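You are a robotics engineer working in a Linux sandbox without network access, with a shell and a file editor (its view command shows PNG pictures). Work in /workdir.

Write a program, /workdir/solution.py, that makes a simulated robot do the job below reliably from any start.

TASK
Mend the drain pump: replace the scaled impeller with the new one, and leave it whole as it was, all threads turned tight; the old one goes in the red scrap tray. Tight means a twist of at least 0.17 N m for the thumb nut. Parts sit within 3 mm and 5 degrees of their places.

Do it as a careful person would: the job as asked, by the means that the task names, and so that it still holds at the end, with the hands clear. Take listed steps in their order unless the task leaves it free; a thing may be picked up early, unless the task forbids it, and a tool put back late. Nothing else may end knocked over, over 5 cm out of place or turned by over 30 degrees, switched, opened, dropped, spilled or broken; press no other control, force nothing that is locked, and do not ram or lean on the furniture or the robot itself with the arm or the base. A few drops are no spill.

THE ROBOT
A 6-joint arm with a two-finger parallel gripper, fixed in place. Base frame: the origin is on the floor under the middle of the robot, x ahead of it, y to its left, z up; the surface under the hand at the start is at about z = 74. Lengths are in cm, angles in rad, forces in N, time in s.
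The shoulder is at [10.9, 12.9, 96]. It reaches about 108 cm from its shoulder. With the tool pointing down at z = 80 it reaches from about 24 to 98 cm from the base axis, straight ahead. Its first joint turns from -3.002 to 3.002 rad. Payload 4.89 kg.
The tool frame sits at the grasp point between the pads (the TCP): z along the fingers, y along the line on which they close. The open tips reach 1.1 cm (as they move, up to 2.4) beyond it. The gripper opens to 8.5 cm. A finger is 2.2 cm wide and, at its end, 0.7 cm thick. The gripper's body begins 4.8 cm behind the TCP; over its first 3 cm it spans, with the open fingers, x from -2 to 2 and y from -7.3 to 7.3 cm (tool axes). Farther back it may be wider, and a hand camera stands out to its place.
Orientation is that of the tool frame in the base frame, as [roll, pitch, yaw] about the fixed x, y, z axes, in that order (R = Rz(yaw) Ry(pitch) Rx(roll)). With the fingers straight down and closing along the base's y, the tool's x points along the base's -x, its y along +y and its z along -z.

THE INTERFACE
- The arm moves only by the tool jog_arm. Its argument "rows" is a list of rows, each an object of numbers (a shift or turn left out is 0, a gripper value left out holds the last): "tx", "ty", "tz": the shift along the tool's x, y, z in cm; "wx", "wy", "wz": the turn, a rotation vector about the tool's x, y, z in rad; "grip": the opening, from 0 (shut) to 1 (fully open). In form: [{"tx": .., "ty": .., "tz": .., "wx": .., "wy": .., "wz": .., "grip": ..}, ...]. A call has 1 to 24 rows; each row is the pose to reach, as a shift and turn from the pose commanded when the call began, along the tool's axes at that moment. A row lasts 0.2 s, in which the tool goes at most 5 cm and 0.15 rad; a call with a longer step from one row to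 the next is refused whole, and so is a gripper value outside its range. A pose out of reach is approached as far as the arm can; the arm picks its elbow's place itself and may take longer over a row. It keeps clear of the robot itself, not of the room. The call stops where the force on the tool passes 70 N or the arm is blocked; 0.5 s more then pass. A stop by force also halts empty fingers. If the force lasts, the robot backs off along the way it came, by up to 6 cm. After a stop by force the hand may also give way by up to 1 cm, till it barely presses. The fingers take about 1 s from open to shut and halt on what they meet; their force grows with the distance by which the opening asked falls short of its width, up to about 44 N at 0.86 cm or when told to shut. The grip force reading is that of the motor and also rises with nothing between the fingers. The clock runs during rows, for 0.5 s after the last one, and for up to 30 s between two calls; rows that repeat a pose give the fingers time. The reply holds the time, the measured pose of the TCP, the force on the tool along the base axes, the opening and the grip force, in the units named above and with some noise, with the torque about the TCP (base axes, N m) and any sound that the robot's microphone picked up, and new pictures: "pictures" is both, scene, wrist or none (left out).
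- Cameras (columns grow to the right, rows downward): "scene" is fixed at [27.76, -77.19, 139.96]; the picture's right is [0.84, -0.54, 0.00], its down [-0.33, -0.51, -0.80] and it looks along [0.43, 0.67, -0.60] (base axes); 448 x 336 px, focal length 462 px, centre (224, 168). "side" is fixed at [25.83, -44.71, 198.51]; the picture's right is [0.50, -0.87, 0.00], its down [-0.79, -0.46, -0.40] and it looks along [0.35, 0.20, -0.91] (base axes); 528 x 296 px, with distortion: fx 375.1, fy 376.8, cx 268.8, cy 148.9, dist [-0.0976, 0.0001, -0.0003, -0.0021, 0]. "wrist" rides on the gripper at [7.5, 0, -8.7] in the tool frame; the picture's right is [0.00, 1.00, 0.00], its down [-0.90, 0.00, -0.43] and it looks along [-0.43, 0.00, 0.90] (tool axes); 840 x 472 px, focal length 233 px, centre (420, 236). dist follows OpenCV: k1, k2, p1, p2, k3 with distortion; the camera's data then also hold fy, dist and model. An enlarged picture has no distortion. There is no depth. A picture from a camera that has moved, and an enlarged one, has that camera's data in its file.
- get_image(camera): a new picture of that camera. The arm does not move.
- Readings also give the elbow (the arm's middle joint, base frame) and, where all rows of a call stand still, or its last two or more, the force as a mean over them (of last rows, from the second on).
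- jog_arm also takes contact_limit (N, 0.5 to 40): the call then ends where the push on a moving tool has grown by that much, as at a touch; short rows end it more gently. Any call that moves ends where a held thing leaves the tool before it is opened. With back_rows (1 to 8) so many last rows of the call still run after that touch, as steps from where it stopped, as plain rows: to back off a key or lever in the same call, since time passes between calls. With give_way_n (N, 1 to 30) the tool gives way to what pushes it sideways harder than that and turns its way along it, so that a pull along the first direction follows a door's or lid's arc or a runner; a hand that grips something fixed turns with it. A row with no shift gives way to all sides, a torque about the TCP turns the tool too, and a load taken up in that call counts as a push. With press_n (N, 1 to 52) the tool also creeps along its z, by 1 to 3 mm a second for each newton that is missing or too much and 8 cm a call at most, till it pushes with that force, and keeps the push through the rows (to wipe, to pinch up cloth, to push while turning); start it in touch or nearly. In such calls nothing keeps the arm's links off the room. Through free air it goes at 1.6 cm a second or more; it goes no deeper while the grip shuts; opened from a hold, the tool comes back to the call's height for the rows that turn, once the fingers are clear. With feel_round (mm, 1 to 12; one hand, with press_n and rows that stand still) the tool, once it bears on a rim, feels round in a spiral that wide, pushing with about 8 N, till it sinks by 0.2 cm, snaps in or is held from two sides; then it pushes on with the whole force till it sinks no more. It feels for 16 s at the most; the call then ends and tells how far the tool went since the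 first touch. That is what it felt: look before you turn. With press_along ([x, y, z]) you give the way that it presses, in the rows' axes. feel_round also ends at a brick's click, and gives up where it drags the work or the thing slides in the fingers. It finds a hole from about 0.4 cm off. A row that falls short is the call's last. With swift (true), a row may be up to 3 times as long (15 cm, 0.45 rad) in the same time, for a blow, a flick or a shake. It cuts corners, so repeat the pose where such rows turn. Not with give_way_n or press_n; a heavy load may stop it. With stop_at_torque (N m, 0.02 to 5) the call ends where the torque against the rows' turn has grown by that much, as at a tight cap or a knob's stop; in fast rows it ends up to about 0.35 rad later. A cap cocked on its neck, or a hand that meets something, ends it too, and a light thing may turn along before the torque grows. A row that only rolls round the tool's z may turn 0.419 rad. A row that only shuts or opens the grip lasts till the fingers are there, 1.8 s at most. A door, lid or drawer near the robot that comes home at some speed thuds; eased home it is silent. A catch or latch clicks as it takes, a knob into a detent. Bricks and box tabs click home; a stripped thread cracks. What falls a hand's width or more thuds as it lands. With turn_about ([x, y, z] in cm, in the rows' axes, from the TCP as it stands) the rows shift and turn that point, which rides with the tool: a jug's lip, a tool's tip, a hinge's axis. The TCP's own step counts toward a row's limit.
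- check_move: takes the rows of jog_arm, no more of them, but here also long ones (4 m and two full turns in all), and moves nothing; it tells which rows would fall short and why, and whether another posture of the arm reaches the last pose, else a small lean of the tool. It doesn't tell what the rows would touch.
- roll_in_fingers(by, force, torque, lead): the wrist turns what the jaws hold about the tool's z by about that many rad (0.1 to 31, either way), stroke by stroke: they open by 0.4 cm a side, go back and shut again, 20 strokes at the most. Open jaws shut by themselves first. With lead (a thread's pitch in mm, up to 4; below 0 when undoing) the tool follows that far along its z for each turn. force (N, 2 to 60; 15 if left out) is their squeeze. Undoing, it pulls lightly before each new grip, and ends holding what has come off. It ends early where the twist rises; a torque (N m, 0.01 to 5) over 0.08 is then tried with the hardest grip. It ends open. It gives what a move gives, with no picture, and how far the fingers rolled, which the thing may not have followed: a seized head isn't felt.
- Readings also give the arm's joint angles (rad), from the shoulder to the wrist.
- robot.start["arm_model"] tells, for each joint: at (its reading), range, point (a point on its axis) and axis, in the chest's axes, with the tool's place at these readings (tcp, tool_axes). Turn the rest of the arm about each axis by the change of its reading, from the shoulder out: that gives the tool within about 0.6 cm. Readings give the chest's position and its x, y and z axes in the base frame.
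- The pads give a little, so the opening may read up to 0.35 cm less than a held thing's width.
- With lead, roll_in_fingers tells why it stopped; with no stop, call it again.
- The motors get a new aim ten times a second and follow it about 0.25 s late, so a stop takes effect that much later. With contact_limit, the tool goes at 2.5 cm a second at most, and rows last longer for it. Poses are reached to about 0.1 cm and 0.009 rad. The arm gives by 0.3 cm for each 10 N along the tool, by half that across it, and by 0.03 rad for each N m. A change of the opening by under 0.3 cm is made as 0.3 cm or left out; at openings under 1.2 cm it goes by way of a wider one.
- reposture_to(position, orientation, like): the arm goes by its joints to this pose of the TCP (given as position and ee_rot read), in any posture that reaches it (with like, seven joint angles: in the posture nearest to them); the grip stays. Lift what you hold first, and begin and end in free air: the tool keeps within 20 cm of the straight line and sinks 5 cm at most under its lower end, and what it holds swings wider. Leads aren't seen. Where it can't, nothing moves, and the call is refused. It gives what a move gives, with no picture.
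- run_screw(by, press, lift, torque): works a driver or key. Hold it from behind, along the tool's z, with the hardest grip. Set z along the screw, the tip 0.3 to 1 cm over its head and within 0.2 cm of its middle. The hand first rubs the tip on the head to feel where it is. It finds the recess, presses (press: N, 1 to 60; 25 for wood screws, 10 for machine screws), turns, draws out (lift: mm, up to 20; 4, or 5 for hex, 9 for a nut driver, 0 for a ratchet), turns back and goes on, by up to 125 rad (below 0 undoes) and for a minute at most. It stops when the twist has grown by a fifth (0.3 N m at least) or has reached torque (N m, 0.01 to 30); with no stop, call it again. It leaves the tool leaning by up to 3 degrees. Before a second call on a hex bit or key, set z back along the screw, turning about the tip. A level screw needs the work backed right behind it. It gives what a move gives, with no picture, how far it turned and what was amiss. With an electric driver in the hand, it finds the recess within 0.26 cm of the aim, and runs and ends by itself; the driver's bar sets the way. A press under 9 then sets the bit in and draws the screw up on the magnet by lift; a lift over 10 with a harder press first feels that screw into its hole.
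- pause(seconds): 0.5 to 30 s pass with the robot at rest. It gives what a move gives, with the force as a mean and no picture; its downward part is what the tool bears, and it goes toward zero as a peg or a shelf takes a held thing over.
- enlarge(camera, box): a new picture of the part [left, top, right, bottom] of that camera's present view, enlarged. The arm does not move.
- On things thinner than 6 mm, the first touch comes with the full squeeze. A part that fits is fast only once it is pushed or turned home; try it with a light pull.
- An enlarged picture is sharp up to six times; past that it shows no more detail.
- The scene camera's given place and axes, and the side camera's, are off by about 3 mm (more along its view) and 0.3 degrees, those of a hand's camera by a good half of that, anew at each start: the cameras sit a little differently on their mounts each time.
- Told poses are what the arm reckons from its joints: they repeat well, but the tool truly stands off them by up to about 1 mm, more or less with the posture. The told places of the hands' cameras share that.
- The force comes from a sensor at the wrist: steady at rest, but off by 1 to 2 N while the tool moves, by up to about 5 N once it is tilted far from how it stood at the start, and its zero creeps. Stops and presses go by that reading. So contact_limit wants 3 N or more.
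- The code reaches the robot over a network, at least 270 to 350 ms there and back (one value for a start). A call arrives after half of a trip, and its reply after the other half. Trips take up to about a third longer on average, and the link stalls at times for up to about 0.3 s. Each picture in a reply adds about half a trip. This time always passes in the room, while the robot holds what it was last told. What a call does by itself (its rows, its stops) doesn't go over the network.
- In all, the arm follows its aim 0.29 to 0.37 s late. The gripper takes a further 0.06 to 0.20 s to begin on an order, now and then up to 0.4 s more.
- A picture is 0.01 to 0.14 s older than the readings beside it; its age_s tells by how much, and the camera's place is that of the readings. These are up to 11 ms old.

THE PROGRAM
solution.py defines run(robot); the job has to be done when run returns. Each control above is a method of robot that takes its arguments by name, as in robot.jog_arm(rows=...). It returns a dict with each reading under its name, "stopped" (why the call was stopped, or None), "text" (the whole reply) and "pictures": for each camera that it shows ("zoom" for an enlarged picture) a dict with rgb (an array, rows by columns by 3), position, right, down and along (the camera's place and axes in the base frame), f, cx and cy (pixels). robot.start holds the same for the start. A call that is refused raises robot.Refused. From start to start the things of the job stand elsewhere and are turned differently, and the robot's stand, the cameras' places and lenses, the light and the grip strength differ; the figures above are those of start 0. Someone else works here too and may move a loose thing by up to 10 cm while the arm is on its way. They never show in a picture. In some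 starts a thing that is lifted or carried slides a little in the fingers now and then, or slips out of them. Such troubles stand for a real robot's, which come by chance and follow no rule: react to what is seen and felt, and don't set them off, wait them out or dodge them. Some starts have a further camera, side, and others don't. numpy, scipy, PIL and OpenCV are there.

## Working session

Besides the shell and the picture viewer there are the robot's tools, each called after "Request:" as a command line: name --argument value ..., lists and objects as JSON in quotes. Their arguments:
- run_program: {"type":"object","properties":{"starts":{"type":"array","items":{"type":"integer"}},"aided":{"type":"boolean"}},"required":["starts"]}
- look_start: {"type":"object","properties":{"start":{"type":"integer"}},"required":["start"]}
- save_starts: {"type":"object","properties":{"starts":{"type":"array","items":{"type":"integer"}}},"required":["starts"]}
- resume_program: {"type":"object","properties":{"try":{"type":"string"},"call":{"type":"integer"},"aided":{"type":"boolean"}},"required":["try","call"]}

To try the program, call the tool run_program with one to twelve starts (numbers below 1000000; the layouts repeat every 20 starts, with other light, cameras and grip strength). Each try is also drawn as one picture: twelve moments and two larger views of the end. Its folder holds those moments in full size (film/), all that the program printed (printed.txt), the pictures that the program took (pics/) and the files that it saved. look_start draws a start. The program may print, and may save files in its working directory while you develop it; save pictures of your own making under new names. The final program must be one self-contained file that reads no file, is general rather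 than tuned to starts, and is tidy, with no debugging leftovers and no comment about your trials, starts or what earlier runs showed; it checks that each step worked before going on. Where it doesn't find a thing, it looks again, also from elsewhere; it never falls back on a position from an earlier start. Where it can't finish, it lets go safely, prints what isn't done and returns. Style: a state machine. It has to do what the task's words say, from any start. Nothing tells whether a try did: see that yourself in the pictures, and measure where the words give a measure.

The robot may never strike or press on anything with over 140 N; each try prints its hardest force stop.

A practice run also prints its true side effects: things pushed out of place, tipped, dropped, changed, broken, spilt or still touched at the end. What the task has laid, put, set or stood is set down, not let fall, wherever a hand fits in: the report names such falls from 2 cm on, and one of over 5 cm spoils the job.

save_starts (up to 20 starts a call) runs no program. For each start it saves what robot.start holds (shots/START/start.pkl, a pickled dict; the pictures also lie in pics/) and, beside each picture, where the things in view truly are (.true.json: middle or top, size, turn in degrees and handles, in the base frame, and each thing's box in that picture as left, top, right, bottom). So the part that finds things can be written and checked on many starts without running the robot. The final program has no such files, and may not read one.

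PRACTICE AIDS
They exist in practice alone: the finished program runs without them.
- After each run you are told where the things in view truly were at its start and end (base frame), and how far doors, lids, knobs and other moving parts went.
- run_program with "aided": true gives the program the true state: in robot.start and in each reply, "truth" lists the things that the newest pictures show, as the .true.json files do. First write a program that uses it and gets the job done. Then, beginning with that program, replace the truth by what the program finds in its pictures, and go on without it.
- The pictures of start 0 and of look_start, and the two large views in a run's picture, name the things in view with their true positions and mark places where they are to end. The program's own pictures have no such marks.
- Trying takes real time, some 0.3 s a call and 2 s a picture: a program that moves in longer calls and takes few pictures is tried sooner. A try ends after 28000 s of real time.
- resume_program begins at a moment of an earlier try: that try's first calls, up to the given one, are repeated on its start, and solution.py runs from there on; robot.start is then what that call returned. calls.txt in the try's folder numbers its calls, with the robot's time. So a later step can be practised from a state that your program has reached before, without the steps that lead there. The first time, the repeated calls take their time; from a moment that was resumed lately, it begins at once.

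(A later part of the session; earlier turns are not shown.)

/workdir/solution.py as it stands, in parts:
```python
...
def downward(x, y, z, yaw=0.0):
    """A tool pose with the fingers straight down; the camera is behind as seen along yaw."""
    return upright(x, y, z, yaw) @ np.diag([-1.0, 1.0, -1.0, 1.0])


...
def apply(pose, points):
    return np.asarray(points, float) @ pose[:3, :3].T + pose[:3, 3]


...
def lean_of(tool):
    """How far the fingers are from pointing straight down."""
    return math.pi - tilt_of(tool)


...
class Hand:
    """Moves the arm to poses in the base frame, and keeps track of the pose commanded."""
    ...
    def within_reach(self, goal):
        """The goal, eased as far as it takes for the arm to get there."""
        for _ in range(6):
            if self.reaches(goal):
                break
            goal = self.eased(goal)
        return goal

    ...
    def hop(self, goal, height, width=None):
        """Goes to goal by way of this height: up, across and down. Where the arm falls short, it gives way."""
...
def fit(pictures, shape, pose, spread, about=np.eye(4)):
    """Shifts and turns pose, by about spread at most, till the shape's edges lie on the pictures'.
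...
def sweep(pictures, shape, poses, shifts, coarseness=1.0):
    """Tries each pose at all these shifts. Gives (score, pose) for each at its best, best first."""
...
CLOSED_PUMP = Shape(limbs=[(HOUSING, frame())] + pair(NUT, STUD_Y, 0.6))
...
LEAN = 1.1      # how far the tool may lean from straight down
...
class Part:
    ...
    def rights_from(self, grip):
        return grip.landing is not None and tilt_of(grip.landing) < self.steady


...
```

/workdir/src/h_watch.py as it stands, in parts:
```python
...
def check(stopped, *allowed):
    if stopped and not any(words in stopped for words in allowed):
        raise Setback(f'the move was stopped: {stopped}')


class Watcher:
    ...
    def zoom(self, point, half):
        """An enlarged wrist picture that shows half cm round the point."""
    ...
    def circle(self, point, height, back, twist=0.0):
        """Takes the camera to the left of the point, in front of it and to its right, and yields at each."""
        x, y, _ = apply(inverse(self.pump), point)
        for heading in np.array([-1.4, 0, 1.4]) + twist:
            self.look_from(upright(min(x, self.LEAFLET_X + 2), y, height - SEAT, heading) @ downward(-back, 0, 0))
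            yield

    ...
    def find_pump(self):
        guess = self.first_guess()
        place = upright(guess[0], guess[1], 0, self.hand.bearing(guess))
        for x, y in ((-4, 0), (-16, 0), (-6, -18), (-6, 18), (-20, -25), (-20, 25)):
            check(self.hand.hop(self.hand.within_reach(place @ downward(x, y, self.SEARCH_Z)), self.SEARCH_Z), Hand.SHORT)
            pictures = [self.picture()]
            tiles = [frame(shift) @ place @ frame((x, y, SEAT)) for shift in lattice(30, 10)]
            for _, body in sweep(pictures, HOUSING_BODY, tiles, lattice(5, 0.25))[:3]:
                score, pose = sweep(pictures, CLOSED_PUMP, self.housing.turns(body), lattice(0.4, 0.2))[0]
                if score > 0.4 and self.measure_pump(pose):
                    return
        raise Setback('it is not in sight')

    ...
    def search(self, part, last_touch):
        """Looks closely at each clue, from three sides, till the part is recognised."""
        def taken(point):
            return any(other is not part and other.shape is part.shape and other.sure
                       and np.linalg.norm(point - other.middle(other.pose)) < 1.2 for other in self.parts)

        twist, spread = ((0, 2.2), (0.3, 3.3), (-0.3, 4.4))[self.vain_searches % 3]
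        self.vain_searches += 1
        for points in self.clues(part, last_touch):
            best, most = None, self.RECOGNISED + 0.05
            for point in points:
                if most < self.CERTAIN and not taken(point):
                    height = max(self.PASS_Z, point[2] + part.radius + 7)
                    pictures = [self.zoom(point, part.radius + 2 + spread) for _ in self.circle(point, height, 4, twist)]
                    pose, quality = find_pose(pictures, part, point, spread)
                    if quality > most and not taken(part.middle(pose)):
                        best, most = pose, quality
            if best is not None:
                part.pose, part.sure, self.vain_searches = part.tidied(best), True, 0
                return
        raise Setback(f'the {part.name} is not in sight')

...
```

```bash
cd /workdir && sed -n 1000,1452p solution.py
```

```text
        if not part.sure:
            raise Setback(f'the {part.name} is not where it was')
        part.pose = pose

    def height_on(self, part, seat, most):
        """How far over its seat the part stands, or None if it isn't there."""
        if not self.is_at(part, seat):
            return None
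        pose = upright(*seat[:2, 3], seat[2, 3] + most / 2, yaw_of(part.pose))
        self.fly(downward(*apply(pose, part.plain.tool[:3, 3] + 4.5 * UP), yaw_of(self.pump)), part.plain.width + 2.5)
        pose, quality = fit([self.zoom(part.middle(pose), part.radius + 2)], part.shape, pose,
                            (0.03, 0.03, most / 2 + 0.1, 0, 0, 0.1))
        part.sure = quality > self.RECOGNISED
        if not part.sure:
            return None
        part.pose = pose
        return pose[2, 3] - seat[2, 3]

    def free_place(self, part, wish, room=4.5):
        """A bare point on the bench in front of the pump, near wish in the pump's frame and not too near the robot."""
        def distances(points, others):
            return cKDTree(others[:, :2]).query(points[:, :2])[0]

        points, clutter = find_clutter(self.survey[1], self.pump @ upright(-12, 0, BENCH - SEAT), 20)
        unknown = clutter[distances(clutter, self.things()) > 3]
        x, y, _ = apply(inverse(self.pump), points).T
        cost = np.hypot(x - wish[0], y - wish[1]) + 3 * np.maximum(0, part.radius + 1 - distances(points, unknown))
        cost += 3 * np.maximum(0, self.ELBOW_ROOM - distances(points, self.hand.shoulder[None]))
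        cost[(distances(points, self.things(but=part)) < max(room, part.radius + 1.5)) | (x > -10)] = np.inf
        if np.isinf(cost.min()):
            raise Setback('there is no bare place on the bench')
        return points[cost.argmin()]


# ---------------------------------------------------------------------------- handling the parts

class Handler(Watcher):
    """Picks parts up however they lie, carries them, and puts them down."""

    CARRY_Z = BENCH + 3         # the least height of a carried part,
    HEADROOM = 2.0              # and how far it keeps over things, for it may slide down in the fingers

    def __init__(self, robot):
        super().__init__(robot)
        self.held = self.grip = self.grasp = None   # the part, its grip, and its pose in the tool's frame
        self.misses = []                            # the tool's poses at grips that failed

    def holds(self, grip):
        return -0.35 < self.hand.opening - grip.width < 0.15

    def check_hold(self):
        if not self.holds(self.grip):
            raise Setback(f'the {self.held.name} is not in the fingers')

    # ------------------------------------------------------------------ picking up

    def has_room(self, tool, width):
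        """Whether the gripper at this pose keeps off the bench and off the leaning leaflet."""
        x, _, z = apply(inverse(self.pump) @ tool, gripper(width)[1]).T
        foot = max(self.LEAFLET_X, apply(inverse(self.pump), tool[:3, 3])[0] + 2.5)
        return z.min() > BENCH + 0.12 - SEAT and (x - 0.75 * (z + SEAT - BENCH)).max() < foot

    def grip_cost(self, part, grip, tool):
        """Less for a grip that is plain, or else rights the part, with little lean and the camera on top."""
        cost = grip.rank + lean_of(tool) ** 2 + 4 * tool[2, 1] ** 2 + max(0.0, -tool[2, 0])
        cost += 0.02 * wrap(yaw_of(tool) - yaw_of(self.pump)) ** 2
        if grip.rank == 0:
            cost += 0.02 * wrap(yaw_of(grip.tool), part.period or 1e-6) ** 2
        elif part.rights_from(grip):
            cost += 2 * tilt_of(grip.landing) + lean_of(grip.landing @ grip.tool) ** 2
        else:
            cost += 4 + (math.pi if grip.landing is None else tilt_of(grip.landing))
        return cost + 3 * sum(np.abs(tool - miss).max() < 0.4 for miss in self.misses)

    def best_grip(self, part, pose):
        """The best grip on the part at this pose, the opening to come with, and whether the way is clear."""
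        others = self.things(but=part)
        tools = ((grip, pose @ grip.tool) for grip in part.grips)
        ranked = [(self.grip_cost(part, grip, tool), grip) for grip, tool in tools
                  if lean_of(tool) < LEAN and abs(tool[2, 1]) < 0.7 and self.has_room(tool, grip.width)]
        least, best = np.inf, None
        for cost, grip in sorted(ranked, key=lambda item: item[0]):
            for spare, extra in ((1.4, 0), (0.7, 0.5)):
                if cost + extra < least:
                    obstruction = grip.obstruction(pose, grip.width + spare, others)
                    total = cost + extra + obstruction
                    if total < least and all(self.hand.reaches(pose @ grip.tool @ frame(-back * UP), self.PASS_Z)
                                             for back in (BACK, 0)):
                        least, best = total, (grip, grip.width + spare, obstruction < CLEAR)
        if best is None:
            raise Setback(f'the {part.name} is out of reach')
        return best

    def take(self, part):
        """Grips the part as it lies and lifts it clear."""
        hand = self.hand
        grip, opening, _ = self.best_grip(part, part.pose)
        self.fly(part.pose @ grip.tool @ frame(-BACK * UP), opening)
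        self.recognise(part)
        goal, part.sure = part.pose @ grip.tool, False
        self.misses.append(goal)
        check(hand.settle(goal @ frame(-0.7 * BACK * UP)))
        stopped = hand.move(goal, 0.5, contact_limit=8)
        if not stopped:
            check(hand.settle(goal))
        elif np.linalg.norm(hand.position - goal[:3, 3]) > 0.25:
            check(stopped)
        hand.grip(0)
        if not self.holds(grip):
            raise Setback(f'the fingers have not shut on the {part.name} alone')
        self.held, self.grip, self.grasp = part, grip, inverse(hand.pose) @ part.pose
        self.misses.pop()
        check(hand.move(raised(hand.aim, 2.5), 0.5))
        self.check_hold()

    def fetch(self, part):
        """Takes the part by its plain grip; if it has fallen over, stands it up first."""
        for _ in range(5):
            self.take(part)
            if self.grip.rank == 0:
                return
            self.set_down(self.righting_pose())
            self.take_stock()
        raise Setback(f'the {part.name} does not stand up')

    def stagings(self, attitude):
        """Poses in which the held part can be put down on the bench, tilted as in attitude."""
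        part, grip, others = self.held, self.grip, self.things(but=self.held)
        attitude = upright(0, 0, 0, yaw_of(self.pump) - yaw_of(attitude @ grip.tool)) @ attitude
        for wish in ((-18, 0), (-14, 16), (-14, -14), (-26, 8), (-26, -8)):
            place = self.free_place(part, wish, room=7)
            for yaw in np.radians([0, 45, -45, 90, -90, 135, -135]):
                pose = part.resting(place, upright(0, 0, 0, yaw) @ attitude)
                tool = pose @ grip.tool
                if (self.has_room(tool, grip.width) and not grip.obstruction(pose, grip.width + 1.4, others)
                        and self.hand.reaches(tool, self.PASS_Z)):
                    yield pose

    def righting_pose(self):
        """Where to put the held part down: so that it stands, or lies handy for a grip that rights it, or tips over."""
        part, grip, now = self.held, self.grip, self.hand.pose @ self.grasp
        if not part.rights_from(grip) and any(lean_of(now @ then.tool) < LEAN and part.rights_from(then) for then in part.grips):
            for pose in self.stagings(now):
                with contextlib.suppress(Setback):
                    then, _, clear = self.best_grip(part, pose)
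                    if clear and part.rights_from(then):
                        return pose
        for pose in self.stagings(now if grip.landing is None else grip.landing):
            return pose
        raise Setback(f'there is no room to stand the {part.name} up')

    # ------------------------------------------------------------------ carrying

    def carry(self, goal):
        """Takes the held part to the pose goal: slowly, and no higher over things than it has to."""
        hand, tool = self.hand, goal @ inverse(self.grasp)
        relief = Relief(self.things(but=self.held), self.pump[:3, 3], 1.0)
        load = np.vstack([apply(self.grasp, self.held.skin), gripper(self.grip.width)[1]])
        way = [hand.aim] + hand.line(hand.aim, tool, 1.0)
        loads = [apply(pose, load) for pose in way]
        needs = [pose[2, 3] + max(self.HEADROOM - relief.clearance(points), self.CARRY_Z - points[:, 2].min())
                 for pose, points in zip(way, loads)]
        needs[0], needs[-1] = max(needs[0], hand.aim[2, 3]), max(needs[-1], tool[2, 3])
        apart = np.abs(np.subtract.outer(range(len(way)), range(len(way))))
        heights = (needs - 1.5 * np.maximum(apart - 1, 0)).max(1)
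        way = [raised(pose, height - pose[2, 3]) for pose, height in zip(way, heights)]
        check(hand.move(way[0], 1.5))
        check(hand.follow(way[1:]))
        check(hand.move(tool, 1.0))
        self.check_hold()

    def facing(self, goal):
        """An upright goal, turned as the held part's symmetry allows so that the tool faces the pump's way."""
        off = wrap(yaw_of(self.pump) - yaw_of(goal @ inverse(self.grasp)))
        return goal @ upright(0, 0, 0, off - wrap(off, self.held.period or 1e-6))

    def look_in_hand(self):
        """Measures how the held part sits in the fingers; a slide counts only if it fits clearly better."""
        part, tool = self.held, self.hand.pose
        pose, pinch = tool @ self.grasp, self.grip.pinch
        pictures = [self.zoom(part.middle(pose), part.radius + 2)]
        sight = apply(inverse(pose @ pinch), pictures[0].eye)
        sway = 0.15 if abs(sight[2]) < 0.92 * np.linalg.norm(sight) else 0.02   # end on, a tilt doesn't show
        slid = [pose @ pinch @ frame(axes=turn((0, y * sway, z * 0.15))) @ inverse(pinch)
                for y in np.arange(-2, 2.5, 0.5) for z in (np.arange(-2, 2.5, 0.5) if part.period else [0])]
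        shifts = lattice(1.0, 0.1)[:, [0, 2, 1]] @ tool[:3, :3].T
        firm = fit(pictures, part.shape, pose, (0.15, 0.1, 0.15, 0.02, 0.02, 0.2), pinch)
        pose, quality = max((fit(pictures, part.shape, guess, (0.5, 0.1, 0.5, 0.02, sway, 0.15), pinch)
                             for guess in (pose, sweep(pictures, part.shape, slid, shifts)[0][1])), key=lambda found: found[1])
        if firm[1] > max(quality - 0.08, self.RECOGNISED):
            pose, quality = firm
        if quality < self.RECOGNISED:
            raise Setback(f'the {part.name} is not seen in the fingers')
        self.grasp = inverse(tool) @ pose

    def line_up(self, goal):
        """Holds the part at the pose goal, allowing for how it is seen to sit in the fingers."""
        self.carry(raised(goal, 1.5))
        self.look_in_hand()
        tool = goal @ inverse(self.grasp)
        check(self.hand.settle(raised(tool, 0.3)))
        check(self.hand.move(tool, 0.3))

    # ------------------------------------------------------------------ putting down

    def lower(self, depth):
        """Lowers the held part till it bears, by depth at most. Gives its pose then, or None."""
        stopped = self.hand.move(raised(self.hand.aim, -depth), 0.15, contact_limit=4)
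        self.check_hold()
        return self.hand.pose @ self.grasp if stopped else None

    def set_down(self, goal):
        part = self.held
        self.line_up(raised(goal, 0.8))
        pose = self.lower(1.6)
        if pose is None or abs(pose[2, 3] - goal[2, 3]) > 0.45:
            raise Setback(f'the {part.name} does not meet the surface where it should')
        part.pose = frame((*pose[:2, 3], goal[2, 3]), goal[:3, :3])
        self.release()
        if tilt_of(goal) < 0.01:
            self.recognise(part)

    def park(self, wish):
        self.set_down(self.facing(upright(*self.free_place(self.held, wish), yaw_of(self.pump))))

    def insert(self, seat, lead, slack):
        """Lowers the held part onto its seat from lead above; if it catches, tries a little aside."""
        seat = self.facing(seat)
        for aside in ((0, 0), (0, 0), (0.12, 0), (-0.12, 0), (0, 0.12), (0, -0.12)):
            self.line_up(seat @ frame((*aside, lead)))
            pose = self.lower(lead + 0.5)
            if pose is not None and pose[2, 3] < seat[2, 3] + slack:
                self.held.pose = seat
                self.release()
                return
            check(self.hand.move(raised(self.hand.aim, lead), 0.5))
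        raise Setback(f'the {self.held.name} does not go onto its place')

    def release(self):
        """Opens the fingers a little and draws them back."""
        self.hand.grip((self.grip.width if self.held else self.hand.opening) + 1.2)
        self.held = None
        self.hand.resync()
        check(self.hand.move(self.hand.aim @ frame(-BACK * UP), 1.0), Hand.SHORT)

    def let_go(self):
        """After a setback: puts down whatever is still held, and gets the fingers clear."""
        part, hand = self.held, self.hand
        hand.feel()
        if part and hand.opening > 0.5:
            with contextlib.suppress(Setback):
                self.carry(part.resting(self.free_place(part, (-16, 0)) + self.HEADROOM * UP, hand.pose @ self.grasp))
        if part and hand.opening > 0.5:
            hand.move(raised(hand.aim, BENCH - hand.aim[2, 3]), 0.25, contact_limit=4)
            part.pose = hand.pose @ self.grasp
        with contextlib.suppress(Setback):
            self.release()


# ---------------------------------------------------------------------------- the job

class Job(Handler):
    """The state machine. Each state looks afresh, does its step and checks it; a setback repeats it."""

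    TRIES = 12
    PITCH = 0.08                # of the thumb nuts' thread
    STROKE = 5.2                # how far the wrist turns a nut with one grip
    TWISTS = (0.37, 0.3, 0.25)  # N m, to tighten a nut; the lesser ones if the pads slip round it
    HOME = 0.22                 # how far over its seat a part may seem to stand

    def run(self):
        states = [('find the pump', self.find_pump),
                  ('take off the right thumb nut', lambda: self.remove_nut(-1)),
                  ('take off the left thumb nut', lambda: self.remove_nut(1)),
                  ('lift off the housing', self.remove_housing),
                  ('put the scaled impeller in the scrap tray', self.scrap_old),
                  ('fit the new impeller', self.fit_new),
                  ('put the housing back', self.fit_housing),
                  ('screw on the right thumb nut', lambda: self.fit_nut(-1)),
                  ('screw on the left thumb nut', lambda: self.fit_nut(1)),
                  ('tighten the left thumb nut', lambda: self.tighten(1)),
                  ('tighten the right thumb nut', lambda: self.tighten(-1)),
                  ('check the work', self.inspect)]
        state, setbacks = 0, [0] * len(states)
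        while state < len(states) and setbacks[state] < self.TRIES:
            name, step = states[state]
            try:
                step()
                state += 1
            except (Setback, self.robot.Refused, ValueError, cv2.error) as trouble:
                print(f'{name}: {trouble}')
                self.let_go()
                setbacks[state] += 1
                if isinstance(trouble, Undone):
                    state -= 1
        self.hand.hop(raised(self.hand.aim, max(0.0, self.SURVEY_Z - self.hand.aim[2, 3])), BENCH)
        if state < len(states):
            print('Not done: ' + '; '.join(name for name, _ in states[state:]) + '.')
        else:
            print('The pump is mended.')

    # ------------------------------------------------------------------ the states

    def remove_nut(self, side):
        self.take_stock()
        if self.on_stud(side):
            self.unscrew(side)
        else:
            self.fetch(self.nuts[side])
        self.park((-12, 9 * side))

    def remove_housing(self):
        self.take_stock()
        self.fetch(self.housing)
        self.park((-14, 0))

    def scrap_old(self):
        self.take_stock()
        if self.in_tray(self.old) and not self.best_grip(self.old, self.old.pose)[2]:
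            return
        self.fetch(self.old)
        for _ in range(3):
            goal = self.facing(upright(*self.tray[:3, 3], yaw_of(self.pump)))
            self.carry(raised(goal, 4))
            self.locate_tray([self.picture()])
            if gap(self.tray[:3, 3], goal[:3, 3]) < 1.0:
                self.set_down(goal)
                return
        raise Setback('the tray is not where it was')

    def fit_new(self):
        seat = self.shaft_seat()
        self.take_stock()
        self.fetch(self.new)
        self.line_up(self.facing(raised(seat, 2.3)))
        check(self.hand.jog([np.zeros(6)] * 4, press_n=25, feel_round=3), 'felt', 'sank')
        self.new.pose = seat
        self.release()
        if self.height_on(self.new, seat, 1.7) is not None:
            self.press_home(self.new.pose)
        if not self.is_home(self.new, seat, 1.7):
            raise Setback('it is not home on the shaft')

    def fit_housing(self):
        self.take_stock()
        if gap(self.housing.middle(self.housing.pose), self.pump[:3, 3]) < 9:
            self.fetch(self.housing)
            self.park((-14, 0))
        if not self.is_home(self.new, self.shaft_seat(), 1.7):
            raise Undone('the new impeller is not home on the shaft')
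        self.fetch(self.housing)
        self.insert(self.pump, 2.2, 0.3)
        if not self.is_home(self.housing, self.pump, 1.8):
            raise Setback('it is not seated over the studs')

    def fit_nut(self, side):
        nut, seat = self.nuts[side], self.nut_seat(side)
        self.take_stock()
        if not self.is_at(self.housing, self.pump):
            raise Undone('the housing is not on the pump')
        if not self.on_stud(side):
            self.fetch(nut)
            self.insert(raised(seat, 0.5), 1.2, 0.25)
            if not self.on_stud(side):
                raise Setback('it does not stand on its stud')
        self.screw_on(side)
        if not self.is_home(nut, seat, 1.0):
            if nut.sure:
                self.remove_nut(side)
            raise Setback('it has not run down its thread')

    def tighten(self, side):
        self.straddle(side, -2.0)
        for twist in self.TWISTS:
            self.hand.reply = self.robot.roll_in_fingers(by=3, lead=10 * self.PITCH, force=30, torque=twist)
            self.hand.resync()
            if 'torque asked for' in self.hand.reply['text']:
                self.release()
                return
        raise Setback('the twist asked for was not reached')

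    def inspect(self):
        self.take_stock()
        if not self.in_tray(self.old):
            self.scrap_old()
        self.fly(self.pump @ downward(0, 0, 12))
        pose, quality = fit([self.zoom(apply(self.pump, (0, 0, 4)), 7.5)], CLOSED_PUMP, self.pump, (0.3, 0.3, 0.3, 0, 0, 0.05))
        if quality < self.RECOGNISED or np.linalg.norm(pose[:3, 3] - self.pump[:3, 3]) > 0.2:
            raise Setback('the pump does not look as it did')

    # ------------------------------------------------------------------ work on the pump

    def press_home(self, pose):
        """Pushes on the impeller's hub with the shut fingers."""
        goal = pose @ downward(0, 0, self.new.height + fingertips(0))
        check(self.hand.settle(raised(goal, 1.0), width=0))
        self.hand.move(raised(goal, -3.0), 0.17, contact_limit=35)
        check(self.hand.move(raised(goal, 3), 1.0))

    def is_home(self, part, seat, most):
        height = self.height_on(part, seat, most)
        return height is not None and height < self.HOME

    def on_stud(self, side):
        return self.height_on(self.nuts[side], self.nut_seat(side), 1.0) is not None

    def straddle(self, side, wrist):
        """Puts the open fingers round the nut's head, with the wrist wound to this angle."""
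        nut, seat, hand = self.nuts[side], self.nut_seat(side), self.hand
        goal = raised(seat @ nut.plain.tool, 0.5 * (nut.pose[2, 3] - seat[2, 3]))
        self.fly(raised(goal, 3.5), nut.plain.width + 1.0)
        check(hand.roll(wrist - hand.wrist))
        goal = downward(*goal[:3, 3], yaw_of(hand.aim))
        check(hand.settle(raised(goal, 2.0)))
        check(hand.move(goal, 0.5, contact_limit=8))
        check(hand.settle(goal))

    def unscrew(self, side):
        """Undoes the nut stroke by stroke, and ends holding it once a light pull lifts it."""
        nut, hand = self.nuts[side], self.hand
        self.straddle(side, self.STROKE / 2)
        rise, nut.sure = self.PITCH * self.STROKE / (2 * math.pi), False
        for stroke in range(16):
            check(hand.roll(-self.STROKE, width=0, advance=-rise * (stroke < 8)))
            if not self.holds(nut.plain):
                raise Setback('it is not in the fingers')
            if stroke >= 6:
                rest, before = hand.aim, hand.feel()
                check(hand.move(raised(rest, 0.5), 0.25))
                if (before - hand.feel())[2] < 4:
                    self.held, self.grip, self.grasp = nut, nut.plain, inverse(raised(nut.plain.tool, -0.25))
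                    self.check_hold()
                    return
                check(hand.move(rest, 0.25))
            check(hand.roll(self.STROKE, width=nut.plain.width + 1.0))
        raise Setback('it does not come off its thread')

    def screw_on(self, side):
        """Runs the nut down stroke by stroke, pressing lightly, till the twist rises."""
        nut, hand = self.nuts[side], self.hand
        self.straddle(side, -self.STROKE / 2)
        for _ in range(14):
            hand.grip(0)
            if not self.holds(nut.plain):
                raise Setback('it is not in the fingers')
            if hand.roll(self.STROKE, advance=0.15, stop_at_torque=0.1):
                break
            check(hand.roll(-self.STROKE, width=nut.plain.width + 1.0, advance=-0.15))
        self.release()


def run(robot):
    Job(robot).run()
```

```bash
cd /workdir && cp -r src dev/src_v5 && cat > /tmp/wrap.py <<'EOF'
def sub(f, old, new):
    s=open(f).read(); assert s.count(old)==1,(f,old,s.count(old)); open(f,'w').write(s.replace(old,new))
sub('src/h_watch.py', """            check(self.hand.hop(self.hand.within_reach(place @ downward(x, y, self.SEARCH_Z)), self.SEARCH_Z), Hand.SHORT)
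""", """            lookout = self.hand.within_reach(place @ downward(x, y, self.SEARCH_Z))
            check(self.hand.hop(lookout, self.SEARCH_Z), Hand.SHORT)
""")
sub('src/h_watch.py', """                    pictures = [self.zoom(point, part.radius + 2 + spread) for _ in self.circle(point, height, 4, twist)]
""", """                    pictures = [self.zoom(point, part.radius + 2 + spread)
                                for _ in self.circle(point, height, 4, twist)]
""")
sub('src/i_handle.py', """        if not part.rights_from(grip) and any(lean_of(now @ then.tool) < LEAN and part.rights_from(then) for then in part.grips):
""", """        if not part.rights_from(grip) and any(lean_of(now @ then.tool) < LEAN and part.rights_from(then)
                                              for then in part.grips):
""")
sub('src/i_handle.py', """        pose, quality = max((fit(pictures, part.shape, guess, (0.5, 0.1, 0.5, 0.02, sway, 0.15), pinch)
                             for guess in (pose, sweep(pictures, part.shape, slid, shifts)[0][1])), key=lambda found: found[1])
""", """        guesses = pose, sweep(pictures, part.shape, slid, shifts)[0][1]
        pose, quality = max((fit(pictures, part.shape, guess, (0.5, 0.1, 0.5, 0.02, sway, 0.15), pinch)
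                             for guess in guesses), key=lambda found: found[1])
""")
sub('src/j_job.py', """        pose, quality = fit([self.zoom(apply(self.pump, (0, 0, 4)), 7.5)], CLOSED_PUMP, self.pump, (0.3, 0.3, 0.3, 0, 0, 0.05))
""", """        picture = self.zoom(apply(self.pump, (0, 0, 4)), 7.5)
        pose, quality = fit([picture], CLOSED_PUMP, self.pump, (0.3, 0.3, 0.3, 0, 0, 0.05))
""")
EOF
python3 /tmp/wrap.py && dev/build.sh && awk 'length>120{print FILENAME": "FNR": "length}' solution.py; grep -n "open(\|truth\|import" solution.py; md5sum solution.py
```

```text
1457 solution.py
2:import contextlib
3:import functools
4:import math
5:import re
7:import cv2
8:import numpy as np
9:from scipy.optimize import least_squares
10:from scipy.spatial import cKDTree
11:from scipy.spatial.transform import Rotation
a40ed13b4736ed828bf0455343458c81  solution.py
```

Request:
run_program --starts '[200,201,202,203,204,205,206,207,208,209,210,211]' --aided false

```text
start 200: the program ran to its end; ended at 942 s after 483 calls; force stops 0; side effects: none; picture: runs/033_start200/film.png
truly, at the start (base frame, cm): new impeller middle [74.8, -41.8, 75.2], turned 56.0 degrees; pump housing middle [66.1, -29.0, 83.0], turned -90.0 degrees; thumb nut middle [67.3, -23.8, 82.8], turned -90.0 degrees; thumb nut middle [67.3, -34.2, 82.8], turned -90.0 degrees; scrap tray top [68.3, -12.0, 74.4], turned -90.0 degrees
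truly, at the end (base frame, cm): new impeller middle [67.3, -29.0, 81.5], turned 90.0 degrees; pump housing middle [66.1, -29.0, 83.0], turned -90.0 degrees; thumb nut middle [67.3, -23.8, 82.8], turned 1.0 degrees; thumb nut middle [67.3, -34.2, 82.8], turned 7.0 degrees; scaled impeller middle [68.2, -12.2, 75.6], turned -91.0 degrees; scrap tray top [68.3, -12.0, 74.4], turned -90.0 degrees; red scrap tray middle [68.3, -12.0, 75.5], turned -90.0 degrees; drain pump leaflet middle [93.9, -22.0, 87.3], turned -96.0 degrees; rubber diaphragm middle [65.9, -59.2, 75.1], turned 90.0 degrees; rubber diaphragm middle [70.5, -59.2, 75.1], turned 90.0 degrees; rubber diaphragm middle [61.3, -59.2, 75.1], turned 90.0 degrees; flow limiter middle [75.8, -59.2, 75.6], turned 90.0 degrees; brass hose union middle [81.0, -59.2, 77.2], turned 90.0 degrees; grey seal tray middle [70.8, -62.2, 74.7], turned -90.0 degrees; steel plunger middle [68.3, -65.8, 76.1], turned 90.0 degrees; steel plunger middle [63.3, -65.8, 76.1], turned 90.0 degrees
The pump is mended.

start 201: the program ran to its end; ended at 931 s after 501 calls; force stops 0; side effects: none; picture: runs/033_start201/film.png
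truly, at the start (base frame, cm): new impeller middle [31.4, 42.0, 75.2], turned -160.0 degrees; pump housing middle [19.0, 51.1, 83.0], turned 0.0 degrees; thumb nut middle [13.8, 52.3, 82.8], turned 0.0 degrees; thumb nut middle [24.2, 52.3, 82.8], turned 0.0 degrees; scaled impeller middle [19.0, 52.3, 81.5], turned 0.0 degrees; scrap tray top [4.1, 50.9, 74.4], turned -99.0 degrees; drain pump leaflet middle [7.7, 71.7, 87.3], turned 4.0 degrees; red scrap tray middle [4.1, 50.9, 75.5], turned -99.0 degrees
truly, at the end (base frame, cm): new impeller middle [19.0, 52.3, 81.5], turned 179.0 degrees; pump housing middle [19.0, 51.1, 83.0], turned 0.0 degrees; thumb nut middle [13.8, 52.3, 82.8], turned 77.0 degrees; thumb nut middle [24.2, 52.3, 82.8], turned 88.0 degrees; scaled impeller middle [4.2, 51.0, 75.6], turned 1.0 degrees; scrap tray top [4.1, 50.9, 74.4], turned -99.0 degrees; drain pump leaflet middle [7.7, 71.7, 87.3], turned 4.0 degrees; red scrap tray middle [4.1, 50.9, 75.5], turned -99.0 degrees; rubber diaphragm middle [49.2, 50.9, 75.1], turned 180.0 degrees; rubber diaphragm middle [49.2, 55.5, 75.1], turned 180.0 degrees; rubber diaphragm middle [49.2, 46.3, 75.1], turned 180.0 degrees; flow limiter middle [49.2, 60.8, 75.6], turned 180.0 degrees; brass hose union middle [49.2, 66.0, 77.2], turned 180.0 degrees; grey seal tray middle [52.2, 55.8, 74.7], turned 0.0 degrees; steel plunger middle [55.8, 53.3, 76.1], turned 180.0 degrees; steel plunger middle [55.8, 48.3, 76.1], turned 180.0 degrees
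The pump is mended.

start 202: the program ran to its end; ended at 1385 s after 767 calls; force stops 0; side effects: none; picture: runs/033_start202/film.png
truly, at the start (base frame, cm): new impeller middle [32.5, 45.1, 75.2], turned -154.0 degrees; pump housing middle [19.0, 51.1, 83.0], turned 0.0 degrees; thumb nut middle [13.8, 52.3, 82.8], turned 0.0 degrees; thumb nut middle [24.2, 52.3, 82.8], turned 0.0 degrees; scaled impeller middle [19.0, 52.3, 81.5], turned 0.0 degrees; scrap tray top [2.0, 53.3, 74.4], turned 0.0 degrees; drain pump leaflet middle [5.6, 75.7, 87.3], turned -10.0 degrees; red scrap tray middle [2.0, 53.3, 75.5], turned 0.0 degrees
truly, at the end (base frame, cm): new impeller middle [19.0, 52.3, 81.5], turned 179.0 degrees; pump housing middle [19.0, 51.2, 83.0], turned 0.0 degrees; thumb nut middle [13.8, 52.3, 82.8], turned 131.0 degrees; thumb nut middle [24.2, 52.3, 82.8], turned 153.0 degrees; scaled impeller middle [2.1, 53.2, 75.6], turned 0.0 degrees; scrap tray top [2.0, 53.3, 74.4], turned 0.0 degrees; red scrap tray middle [2.0, 53.3, 75.5], turned 0.0 degrees; drain pump leaflet middle [5.6, 75.7, 87.3], turned -10.0 degrees; rubber diaphragm middle [49.2, 50.9, 75.1], turned 180.0 degrees; rubber diaphragm middle [49.2, 55.5, 75.1], turned 180.0 degrees; rubber diaphragm middle [49.2, 46.3, 75.1], turned 180.0 degrees; flow limiter middle [49.2, 60.8, 75.6], turned 180.0 degrees; brass hose union middle [49.2, 66.0, 77.2], turned 180.0 degrees; grey seal tray middle [52.2, 55.8, 74.7], turned 0.0 degrees; steel plunger middle [55.8, 53.3, 76.1], turned 180.0 degrees; steel plunger middle [55.8, 48.3, 76.1], turned 180.0 degrees
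screw on the right thumb nut: the move was stopped: stopped in row 14: the held thing left the tool; the commanded pose is now the measured one
screw on the left thumb nut: the thumb nut is not where it was
The pump is mended.

start 203: the program ran to its end; ended at 930 s after 488 calls; force stops 0; side effects: none; picture: runs/033_start203/film.png
truly, at the start (base frame, cm): new impeller middle [53.5, -48.3, 75.2], turned 169.0 degrees; pump housing middle [56.1, -29.0, 83.0], turned -90.0 degrees; thumb nut middle [57.3, -23.8, 82.8], turned -90.0 degrees; thumb nut middle [57.3, -34.2, 82.8], turned -90.0 degrees; scaled impeller middle [57.3, -29.0, 81.5], turned -90.0 degrees; scrap tray top [55.9, -14.3, 74.4], turned 112.0 degrees; drain pump leaflet middle [78.0, -17.3, 87.3], turned -93.0 degrees; red scrap tray middle [55.9, -14.3, 75.5], turned 112.0 degrees
truly, at the end (base frame, cm): new impeller middle [57.3, -29.0, 81.5], turned -179.0 degrees; pump housing middle [56.2, -29.0, 83.0], turned -90.0 degrees; thumb nut middle [57.3, -23.8, 82.8], turned 6.0 degrees; thumb nut middle [57.3, -34.2, 82.8], turned 15.0 degrees; scaled impeller middle [55.8, -14.5, 75.6], turned -91.0 degrees; scrap tray top [55.9, -14.3, 74.4], turned 112.0 degrees; drain pump leaflet middle [78.0, -17.3, 87.3], turned -93.0 degrees; red scrap tray middle [55.9, -14.3, 75.5], turned 112.0 degrees; rubber diaphragm middle [55.9, -59.2, 75.1], turned 90.0 degrees; rubber diaphragm middle [60.5, -59.2, 75.1], turned 90.0 degrees; rubber diaphragm middle [51.3, -59.2, 75.1], turned 90.0 degrees; flow limiter middle [65.8, -59.2, 75.6], turned 90.0 degrees; brass hose union middle [71.0, -59.2, 77.2], turned 90.0 degrees; grey seal tray middle [60.8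, -62.2, 74.7], turned -90.0 degrees; steel plunger middle [58.3, -65.8, 76.1], turned 90.0 degrees; steel plunger middle [53.3, -65.8, 76.1], turned 90.0 degrees
The pump is mended.

start 204: the program ran to its end; ended at 928 s after 490 calls; force stops 0; side effects: none; picture: runs/033_start204/film.png
truly, at the start (base frame, cm): new impeller middle [56.9, -45.6, 75.2], turned -88.0 degrees; pump housing middle [56.1, -29.0, 83.0], turned -90.0 degrees; thumb nut middle [57.3, -23.8, 82.8], turned -90.0 degrees; thumb nut middle [57.3, -34.2, 82.8], turned -90.0 degrees; scrap tray top [58.3, -12.0, 74.4], turned -90.0 degrees
truly, at the end (base frame, cm): new impeller middle [57.3, -29.0, 81.5], turned -91.0 degrees; pump housing middle [56.2, -29.0, 83.0], turned -90.0 degrees; thumb nut middle [57.3, -23.8, 82.8], turned 2.0 degrees; thumb nut middle [57.3, -34.2, 82.8], turned 12.0 degrees; scaled impeller middle [58.3, -12.1, 75.6], turned -90.0 degrees; scrap tray top [58.3, -12.0, 74.4], turned -90.0 degrees; red scrap tray middle [58.3, -12.0, 75.5], turned -90.0 degrees; drain pump leaflet middle [81.9, -18.3, 87.3], turned -93.0 degrees; rubber diaphragm middle [55.9, -59.2, 75.1], turned 90.0 degrees; rubber diaphragm middle [60.5, -59.2, 75.1], turned 90.0 degrees; rubber diaphragm middle [51.3, -59.2, 75.1], turned 90.0 degrees; flow limiter middle [65.8, -59.2, 75.6], turned 90.0 degrees; brass hose union middle [71.0, -59.2, 77.2], turned 90.0 degrees; grey seal tray middle [60.8, -62.2, 74.7], turned -90.0 degrees; steel plunger middle [58.3, -65.8, 76.1], turned 90.0 degrees; steel plunger middle [53.3, -65.8, 76.1], turned 90.0 degrees
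The pump is mended.

start 205: the program ran to its end; ended at 948 s after 475 calls; force stops 0; side effects: none; picture: runs/033_start205/film.png
truly, at the start (base frame, cm): new impeller middle [57.9, -49.0, 75.2], turned -163.0 degrees; pump housing middle [66.1, -39.0, 83.0], turned -90.0 degrees; thumb nut middle [67.3, -33.8, 82.8], turned -90.0 degrees; thumb nut middle [67.3, -44.2, 82.8], turned -90.0 degrees; scaled impeller middle [67.3, -39.0, 81.5], turned -90.0 degrees; scrap tray top [62.6, -25.2, 74.4], turned 177.0 degrees; red scrap tray middle [62.6, -25.2, 75.5], turned 177.0 degrees; drain pump leaflet middle [90.9, -30.5, 87.3], turned -76.0 degrees
truly, at the end (base frame, cm): new impeller middle [67.3, -39.0, 81.5], turned -179.0 degrees; pump housing middle [66.2, -39.0, 83.0], turned -90.0 degrees; thumb nut middle [67.3, -33.8, 82.8], turned 3.0 degrees; thumb nut middle [67.3, -44.2, 82.8], turned 11.0 degrees; scaled impeller middle [62.8, -25.4, 75.6], turned -91.0 degrees; scrap tray top [62.6, -25.2, 74.4], turned 177.0 degrees; red scrap tray middle [62.6, -25.2, 75.5], turned 177.0 degrees; drain pump leaflet middle [90.9, -30.5, 87.3], turned -76.0 degrees; rubber diaphragm middle [65.9, -69.2, 75.1], turned 90.0 degrees; rubber diaphragm middle [70.5, -69.2, 75.1], turned 90.0 degrees; rubber diaphragm middle [61.3, -69.2, 75.1], turned 90.0 degrees; flow limiter middle [75.8, -69.2, 75.6], turned 90.0 degrees; brass hose union middle [81.0, -69.2, 77.2], turned 90.0 degrees; grey seal tray middle [70.8, -72.2, 74.7], turned -90.0 degrees; steel plunger middle [68.3, -75.8, 76.1], turned 90.0 degrees; steel plunger middle [63.3, -75.8, 76.1], turned 90.0 degrees
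The pump is mended.

start 206: the program ran to its end; ended at 959 s after 480 calls; force stops 0; side effects: none; picture: runs/033_start206/film.png
truly, at the start (base frame, cm): new impeller middle [39.0, -27.9, 75.2], turned 159.0 degrees; pump housing middle [56.1, -19.0, 83.0], turned -90.0 degrees; thumb nut middle [57.3, -13.8, 82.8], turned -90.0 degrees; thumb nut middle [57.3, -24.2, 82.8], turned -90.0 degrees; scaled impeller middle [57.3, -19.0, 81.5], turned -90.0 degrees; scrap tray top [53.5, -5.9, 74.4], turned 9.0 degrees; drain pump leaflet middle [84.2, -19.8, 87.3], turned -84.0 degrees; red scrap tray middle [53.5, -5.9, 75.5], turned 9.0 degrees
truly, at the end (base frame, cm): new impeller middle [57.3, -19.0, 81.5], turned 179.0 degrees; pump housing middle [56.1, -18.9, 83.0], turned -90.0 degrees; thumb nut middle [57.3, -13.8, 82.8], turned -6.0 degrees; thumb nut middle [57.3, -24.2, 82.8], turned 6.0 degrees; scaled impeller middle [53.7, -6.0, 75.6], turned -91.0 degrees; scrap tray top [53.5, -5.9, 74.4], turned 9.0 degrees; red scrap tray middle [53.5, -5.9, 75.5], turned 9.0 degrees; drain pump leaflet middle [84.2, -19.8, 87.3], turned -84.0 degrees; rubber diaphragm middle [55.9, -49.2, 75.1], turned 90.0 degrees; rubber diaphragm middle [60.5, -49.2, 75.1], turned 90.0 degrees; rubber diaphragm middle [51.3, -49.2, 75.1], turned 90.0 degrees; flow limiter middle [65.8, -49.2, 75.6], turned 90.0 degrees; brass hose union middle [71.0, -49.2, 77.2], turned 90.0 degrees; grey seal tray middle [60.8, -52.2, 74.7], turned -90.0 degrees; steel plunger middle [58.3, -55.8, 76.1], turned 90.0 degrees; steel plunger middle [53.3, -55.8, 76.1], turned 90.0 degrees
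The pump is mended.

start 207: the program ran to its end; ended at 944 s after 482 calls; force stops 0; side effects: none; picture: runs/033_start207/film.png
truly, at the start (base frame, cm): new impeller middle [53.3, -40.7, 75.2], turned -148.0 degrees; pump housing middle [46.0, -61.1, 83.0], turned -180.0 degrees; thumb nut middle [51.2, -62.3, 82.8], turned -180.0 degrees; thumb nut middle [40.8, -62.3, 82.8], turned -180.0 degrees; scrap tray top [63.0, -63.3, 74.4], turned 180.0 degrees; rubber diaphragm middle [15.8, -56.3, 75.1], turned 0.0 degrees; rubber diaphragm middle [15.8, -60.9, 75.1], turned 0.0 degrees; steel plunger middle [9.2, -58.3, 76.1], turned 0.0 degrees; rubber diaphragm middle [15.8, -65.5, 75.1], turned 0.0 degrees; steel plunger middle [9.2, -63.3, 76.1], turned 0.0 degrees; grey seal tray middle [12.8, -65.8, 74.7], turned 180.0 degrees; flow limiter middle [15.8, -70.8, 75.6], turned 0.0 degrees; steel plunger middle [9.2, -68.3, 76.1], turned 0.0 degrees; brass hose union middle [15.8, -76.0, 77.2], turned 0.0 degrees; mesh strainer middle [9.2, -75.3, 75.4], turned 0.0 degrees
truly, at the end (base frame, cm): new impeller middle [46.0, -62.3, 81.5], turned 179.0 degrees; pump housing middle [46.0, -61.1, 83.0], turned 180.0 degrees; thumb nut middle [51.2, -62.3, 82.8], turned -153.0 degrees; thumb nut middle [40.8, -62.3, 82.8], turned -141.0 degrees; scaled impeller middle [62.9, -63.3, 75.6], turned -179.0 degrees; scrap tray top [63.0, -63.3, 74.4], turned -180.0 degrees; drain pump leaflet middle [55.1, -81.1, 87.3], turned 177.0 degrees; red scrap tray middle [63.0, -63.3, 75.5], turned -180.0 degrees; rubber diaphragm middle [15.8, -60.9, 75.1], turned 0.0 degrees; rubber diaphragm middle [15.8, -65.5, 75.1], turned 0.0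 degrees; rubber diaphragm middle [15.8, -56.3, 75.1], turned 0.0 degrees; flow limiter middle [15.8, -70.8, 75.6], turned 0.0 degrees; brass hose union middle [15.8, -76.0, 77.2], turned 0.0 degrees; grey seal tray middle [12.8, -65.8, 74.7], turned 180.0 degrees; steel plunger middle [9.2, -63.3, 76.1], turned 0.0 degrees; steel plunger middle [9.2, -58.3, 76.1], turned 0.0 degrees
The pump is mended.

start 208: the program ran to its end; ended at 936 s after 495 calls; force stops 0; side effects: none; picture: runs/033_start208/film.png
truly, at the start (base frame, cm): new impeller middle [45.1, -26.6, 75.2], turned -140.0 degrees; pump housing middle [56.1, -29.0, 83.0], turned -90.0 degrees; thumb nut middle [57.3, -23.8, 82.8], turned -90.0 degrees; thumb nut middle [57.3, -34.2, 82.8], turned -90.0 degrees; scrap tray top [55.4, -15.6, 74.4], turned 5.0 degrees
truly, at the end (base frame, cm): new impeller middle [57.3, -29.0, 81.5], turned 180.0 degrees; pump housing middle [56.2, -29.0, 83.0], turned -90.0 degrees; thumb nut middle [57.3, -23.8, 82.8], turned 2.0 degrees; thumb nut middle [57.3, -34.2, 82.8], turned 10.0 degrees; scaled impeller middle [55.5, -15.7, 75.6], turned -90.0 degrees; scrap tray top [55.4, -15.6, 74.4], turned 5.0 degrees; drain pump leaflet middle [77.7, -24.9, 87.3], turned -102.0 degrees; red scrap tray middle [55.4, -15.6, 75.5], turned 5.0 degrees; rubber diaphragm middle [55.9, -59.2, 75.1], turned 90.0 degrees; rubber diaphragm middle [60.5, -59.2, 75.1], turned 90.0 degrees; rubber diaphragm middle [51.3, -59.2, 75.1], turned 90.0 degrees; flow limiter middle [65.8, -59.2, 75.6], turned 90.0 degrees; brass hose union middle [71.0, -59.2, 77.2], turned 90.0 degrees; grey seal tray middle [60.8, -62.2, 74.7], turned -90.0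 degrees; steel plunger middle [58.3, -65.8, 76.1], turned 90.0 degrees; steel plunger middle [53.3, -65.8, 76.1], turned 90.0 degrees
The pump is mended.

start 209: the program ran to its end; ended at 943 s after 501 calls; force stops 0; side effects: none; picture: runs/033_start209/film.png
truly, at the start (base frame, cm): new impeller middle [56.0, 26.8, 75.2], turned -157.0 degrees; pump housing middle [56.1, 41.0, 83.0], turned -90.0 degrees; thumb nut middle [57.3, 46.2, 82.8], turned -90.0 degrees; thumb nut middle [57.3, 35.8, 82.8], turned -90.0 degrees; scrap tray top [54.9, 55.6, 74.4], turned -127.0 degrees
truly, at the end (base frame, cm): new impeller middle [57.3, 41.0, 81.5], turned 179.0 degrees; pump housing middle [56.2, 41.0, 83.0], turned -90.0 degrees; thumb nut middle [57.3, 46.2, 82.8], turned -65.0 degrees; thumb nut middle [57.3, 35.8, 82.8], turned -64.0 degrees; scaled impeller middle [55.0, 55.4, 75.6], turned -90.0 degrees; scrap tray top [54.9, 55.6, 74.4], turned -127.0 degrees; red scrap tray middle [54.9, 55.6, 75.5], turned -127.0 degrees; drain pump leaflet middle [84.1, 46.6, 87.3], turned -96.0 degrees; rubber diaphragm middle [55.9, 10.8, 75.1], turned 90.0 degrees; rubber diaphragm middle [60.5, 10.8, 75.1], turned 90.0 degrees; rubber diaphragm middle [51.3, 10.8, 75.1], turned 90.0 degrees; flow limiter middle [65.8, 10.8, 75.6], turned 90.0 degrees; brass hose union middle [71.0, 10.8, 77.2], turned 90.0 degrees; grey seal tray middle [60.8, 7.8, 74.7], turned -90.0 degrees; steel plunger middle [58.3, 4.2, 76.1], turned 90.0 degrees; steel plunger middle [53.3, 4.2, 76.1], turned 90.0 degrees
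The pump is mended.

start 210: the program ran to its end; ended at 940 s after 481 calls; force stops 0; side effects: none; picture: runs/033_start210/film.png
truly, at the start (base frame, cm): new impeller middle [68.7, -37.1, 75.2], turned 65.0 degrees; pump housing middle [56.1, -24.0, 83.0], turned -90.0 degrees; thumb nut middle [57.3, -18.8, 82.8], turned -90.0 degrees; thumb nut middle [57.3, -29.2, 82.8], turned -90.0 degrees; scrap tray top [55.9, -9.2, 74.4], turned -61.0 degrees; red scrap tray middle [55.9, -9.2, 75.5], turned -61.0 degrees
truly, at the end (base frame, cm): new impeller middle [57.3, -24.0, 81.5], turned 89.0 degrees; pump housing middle [56.1, -24.0, 83.0], turned -90.0 degrees; thumb nut middle [57.3, -18.8, 82.8], turned 0.0 degrees; thumb nut middle [57.3, -29.2, 82.8], turned 9.0 degrees; scaled impeller middle [55.9, -9.4, 75.6], turned -89.0 degrees; scrap tray top [55.9, -9.2, 74.4], turned -61.0 degrees; red scrap tray middle [55.9, -9.2, 75.5], turned -61.0 degrees; drain pump leaflet middle [87.5, -21.5, 87.3], turned -88.0 degrees; rubber diaphragm middle [55.9, -54.2, 75.1], turned 90.0 degrees; rubber diaphragm middle [60.5, -54.2, 75.1], turned 90.0 degrees; rubber diaphragm middle [51.3, -54.2, 75.1], turned 90.0 degrees; flow limiter middle [65.8, -54.2, 75.6], turned 90.0 degrees; brass hose union middle [71.0, -54.2, 77.2], turned 90.0 degrees; grey seal tray middle [60.8, -57.2, 74.7], turned -90.0 degrees; steel plunger middle [58.3, -60.8, 76.1], turned 90.0 degrees; steel plunger middle [53.3, -60.8, 76.1], turned 90.0 degrees
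The pump is mended.

start 211: the program ran to its end; ended at 935 s after 505 calls; force stops 0; side effects: none; picture: runs/033_start211/film.png
truly, at the start (base frame, cm): new impeller middle [80.3, 23.5, 75.2], turned 9.0 degrees; pump housing middle [74.3, 12.1, 83.0], turned -45.0 degrees; thumb nut middle [71.5, 16.6, 82.8], turned -45.0 degrees; thumb nut middle [78.8, 9.3, 82.8], turned -45.0 degrees; scrap tray top [63.9, 25.7, 74.4], turned -45.0 degrees
truly, at the end (base frame, cm): new impeller middle [75.2, 12.9, 81.5], turned 42.0 degrees; pump housing middle [74.4, 12.1, 83.0], turned -45.0 degrees; thumb nut middle [71.5, 16.6, 82.8], turned 53.0 degrees; thumb nut middle [78.8, 9.3, 82.8], turned 60.0 degrees; scaled impeller middle [63.8, 25.6, 75.6], turned -44.0 degrees; scrap tray top [63.9, 25.7, 74.4], turned -45.0 degrees; red scrap tray middle [63.9, 25.7, 75.5], turned -45.0 degrees; drain pump leaflet middle [86.3, 39.0, 87.3], turned -46.0 degrees; rubber diaphragm middle [95.5, -9.4, 75.1], turned 135.0 degrees; rubber diaphragm middle [98.8, -6.2, 75.1], turned 135.0 degrees; rubber diaphragm middle [92.3, -12.7, 75.1], turned 135.0 degrees; flow limiter middle [102.5, -2.4, 75.6], turned 135.0 degrees; brass hose union middle [106.2, 1.3, 77.2], turned 135.0 degrees; grey seal tray middle [101.1, -8.1, 74.7], turned -45.0 degrees; steel plunger middle [101.9, -12.4, 76.1], turned 135.0 degrees; steel plunger middle [98.4, -15.9, 76.1], turned 135.0 degrees
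The pump is mended.
```

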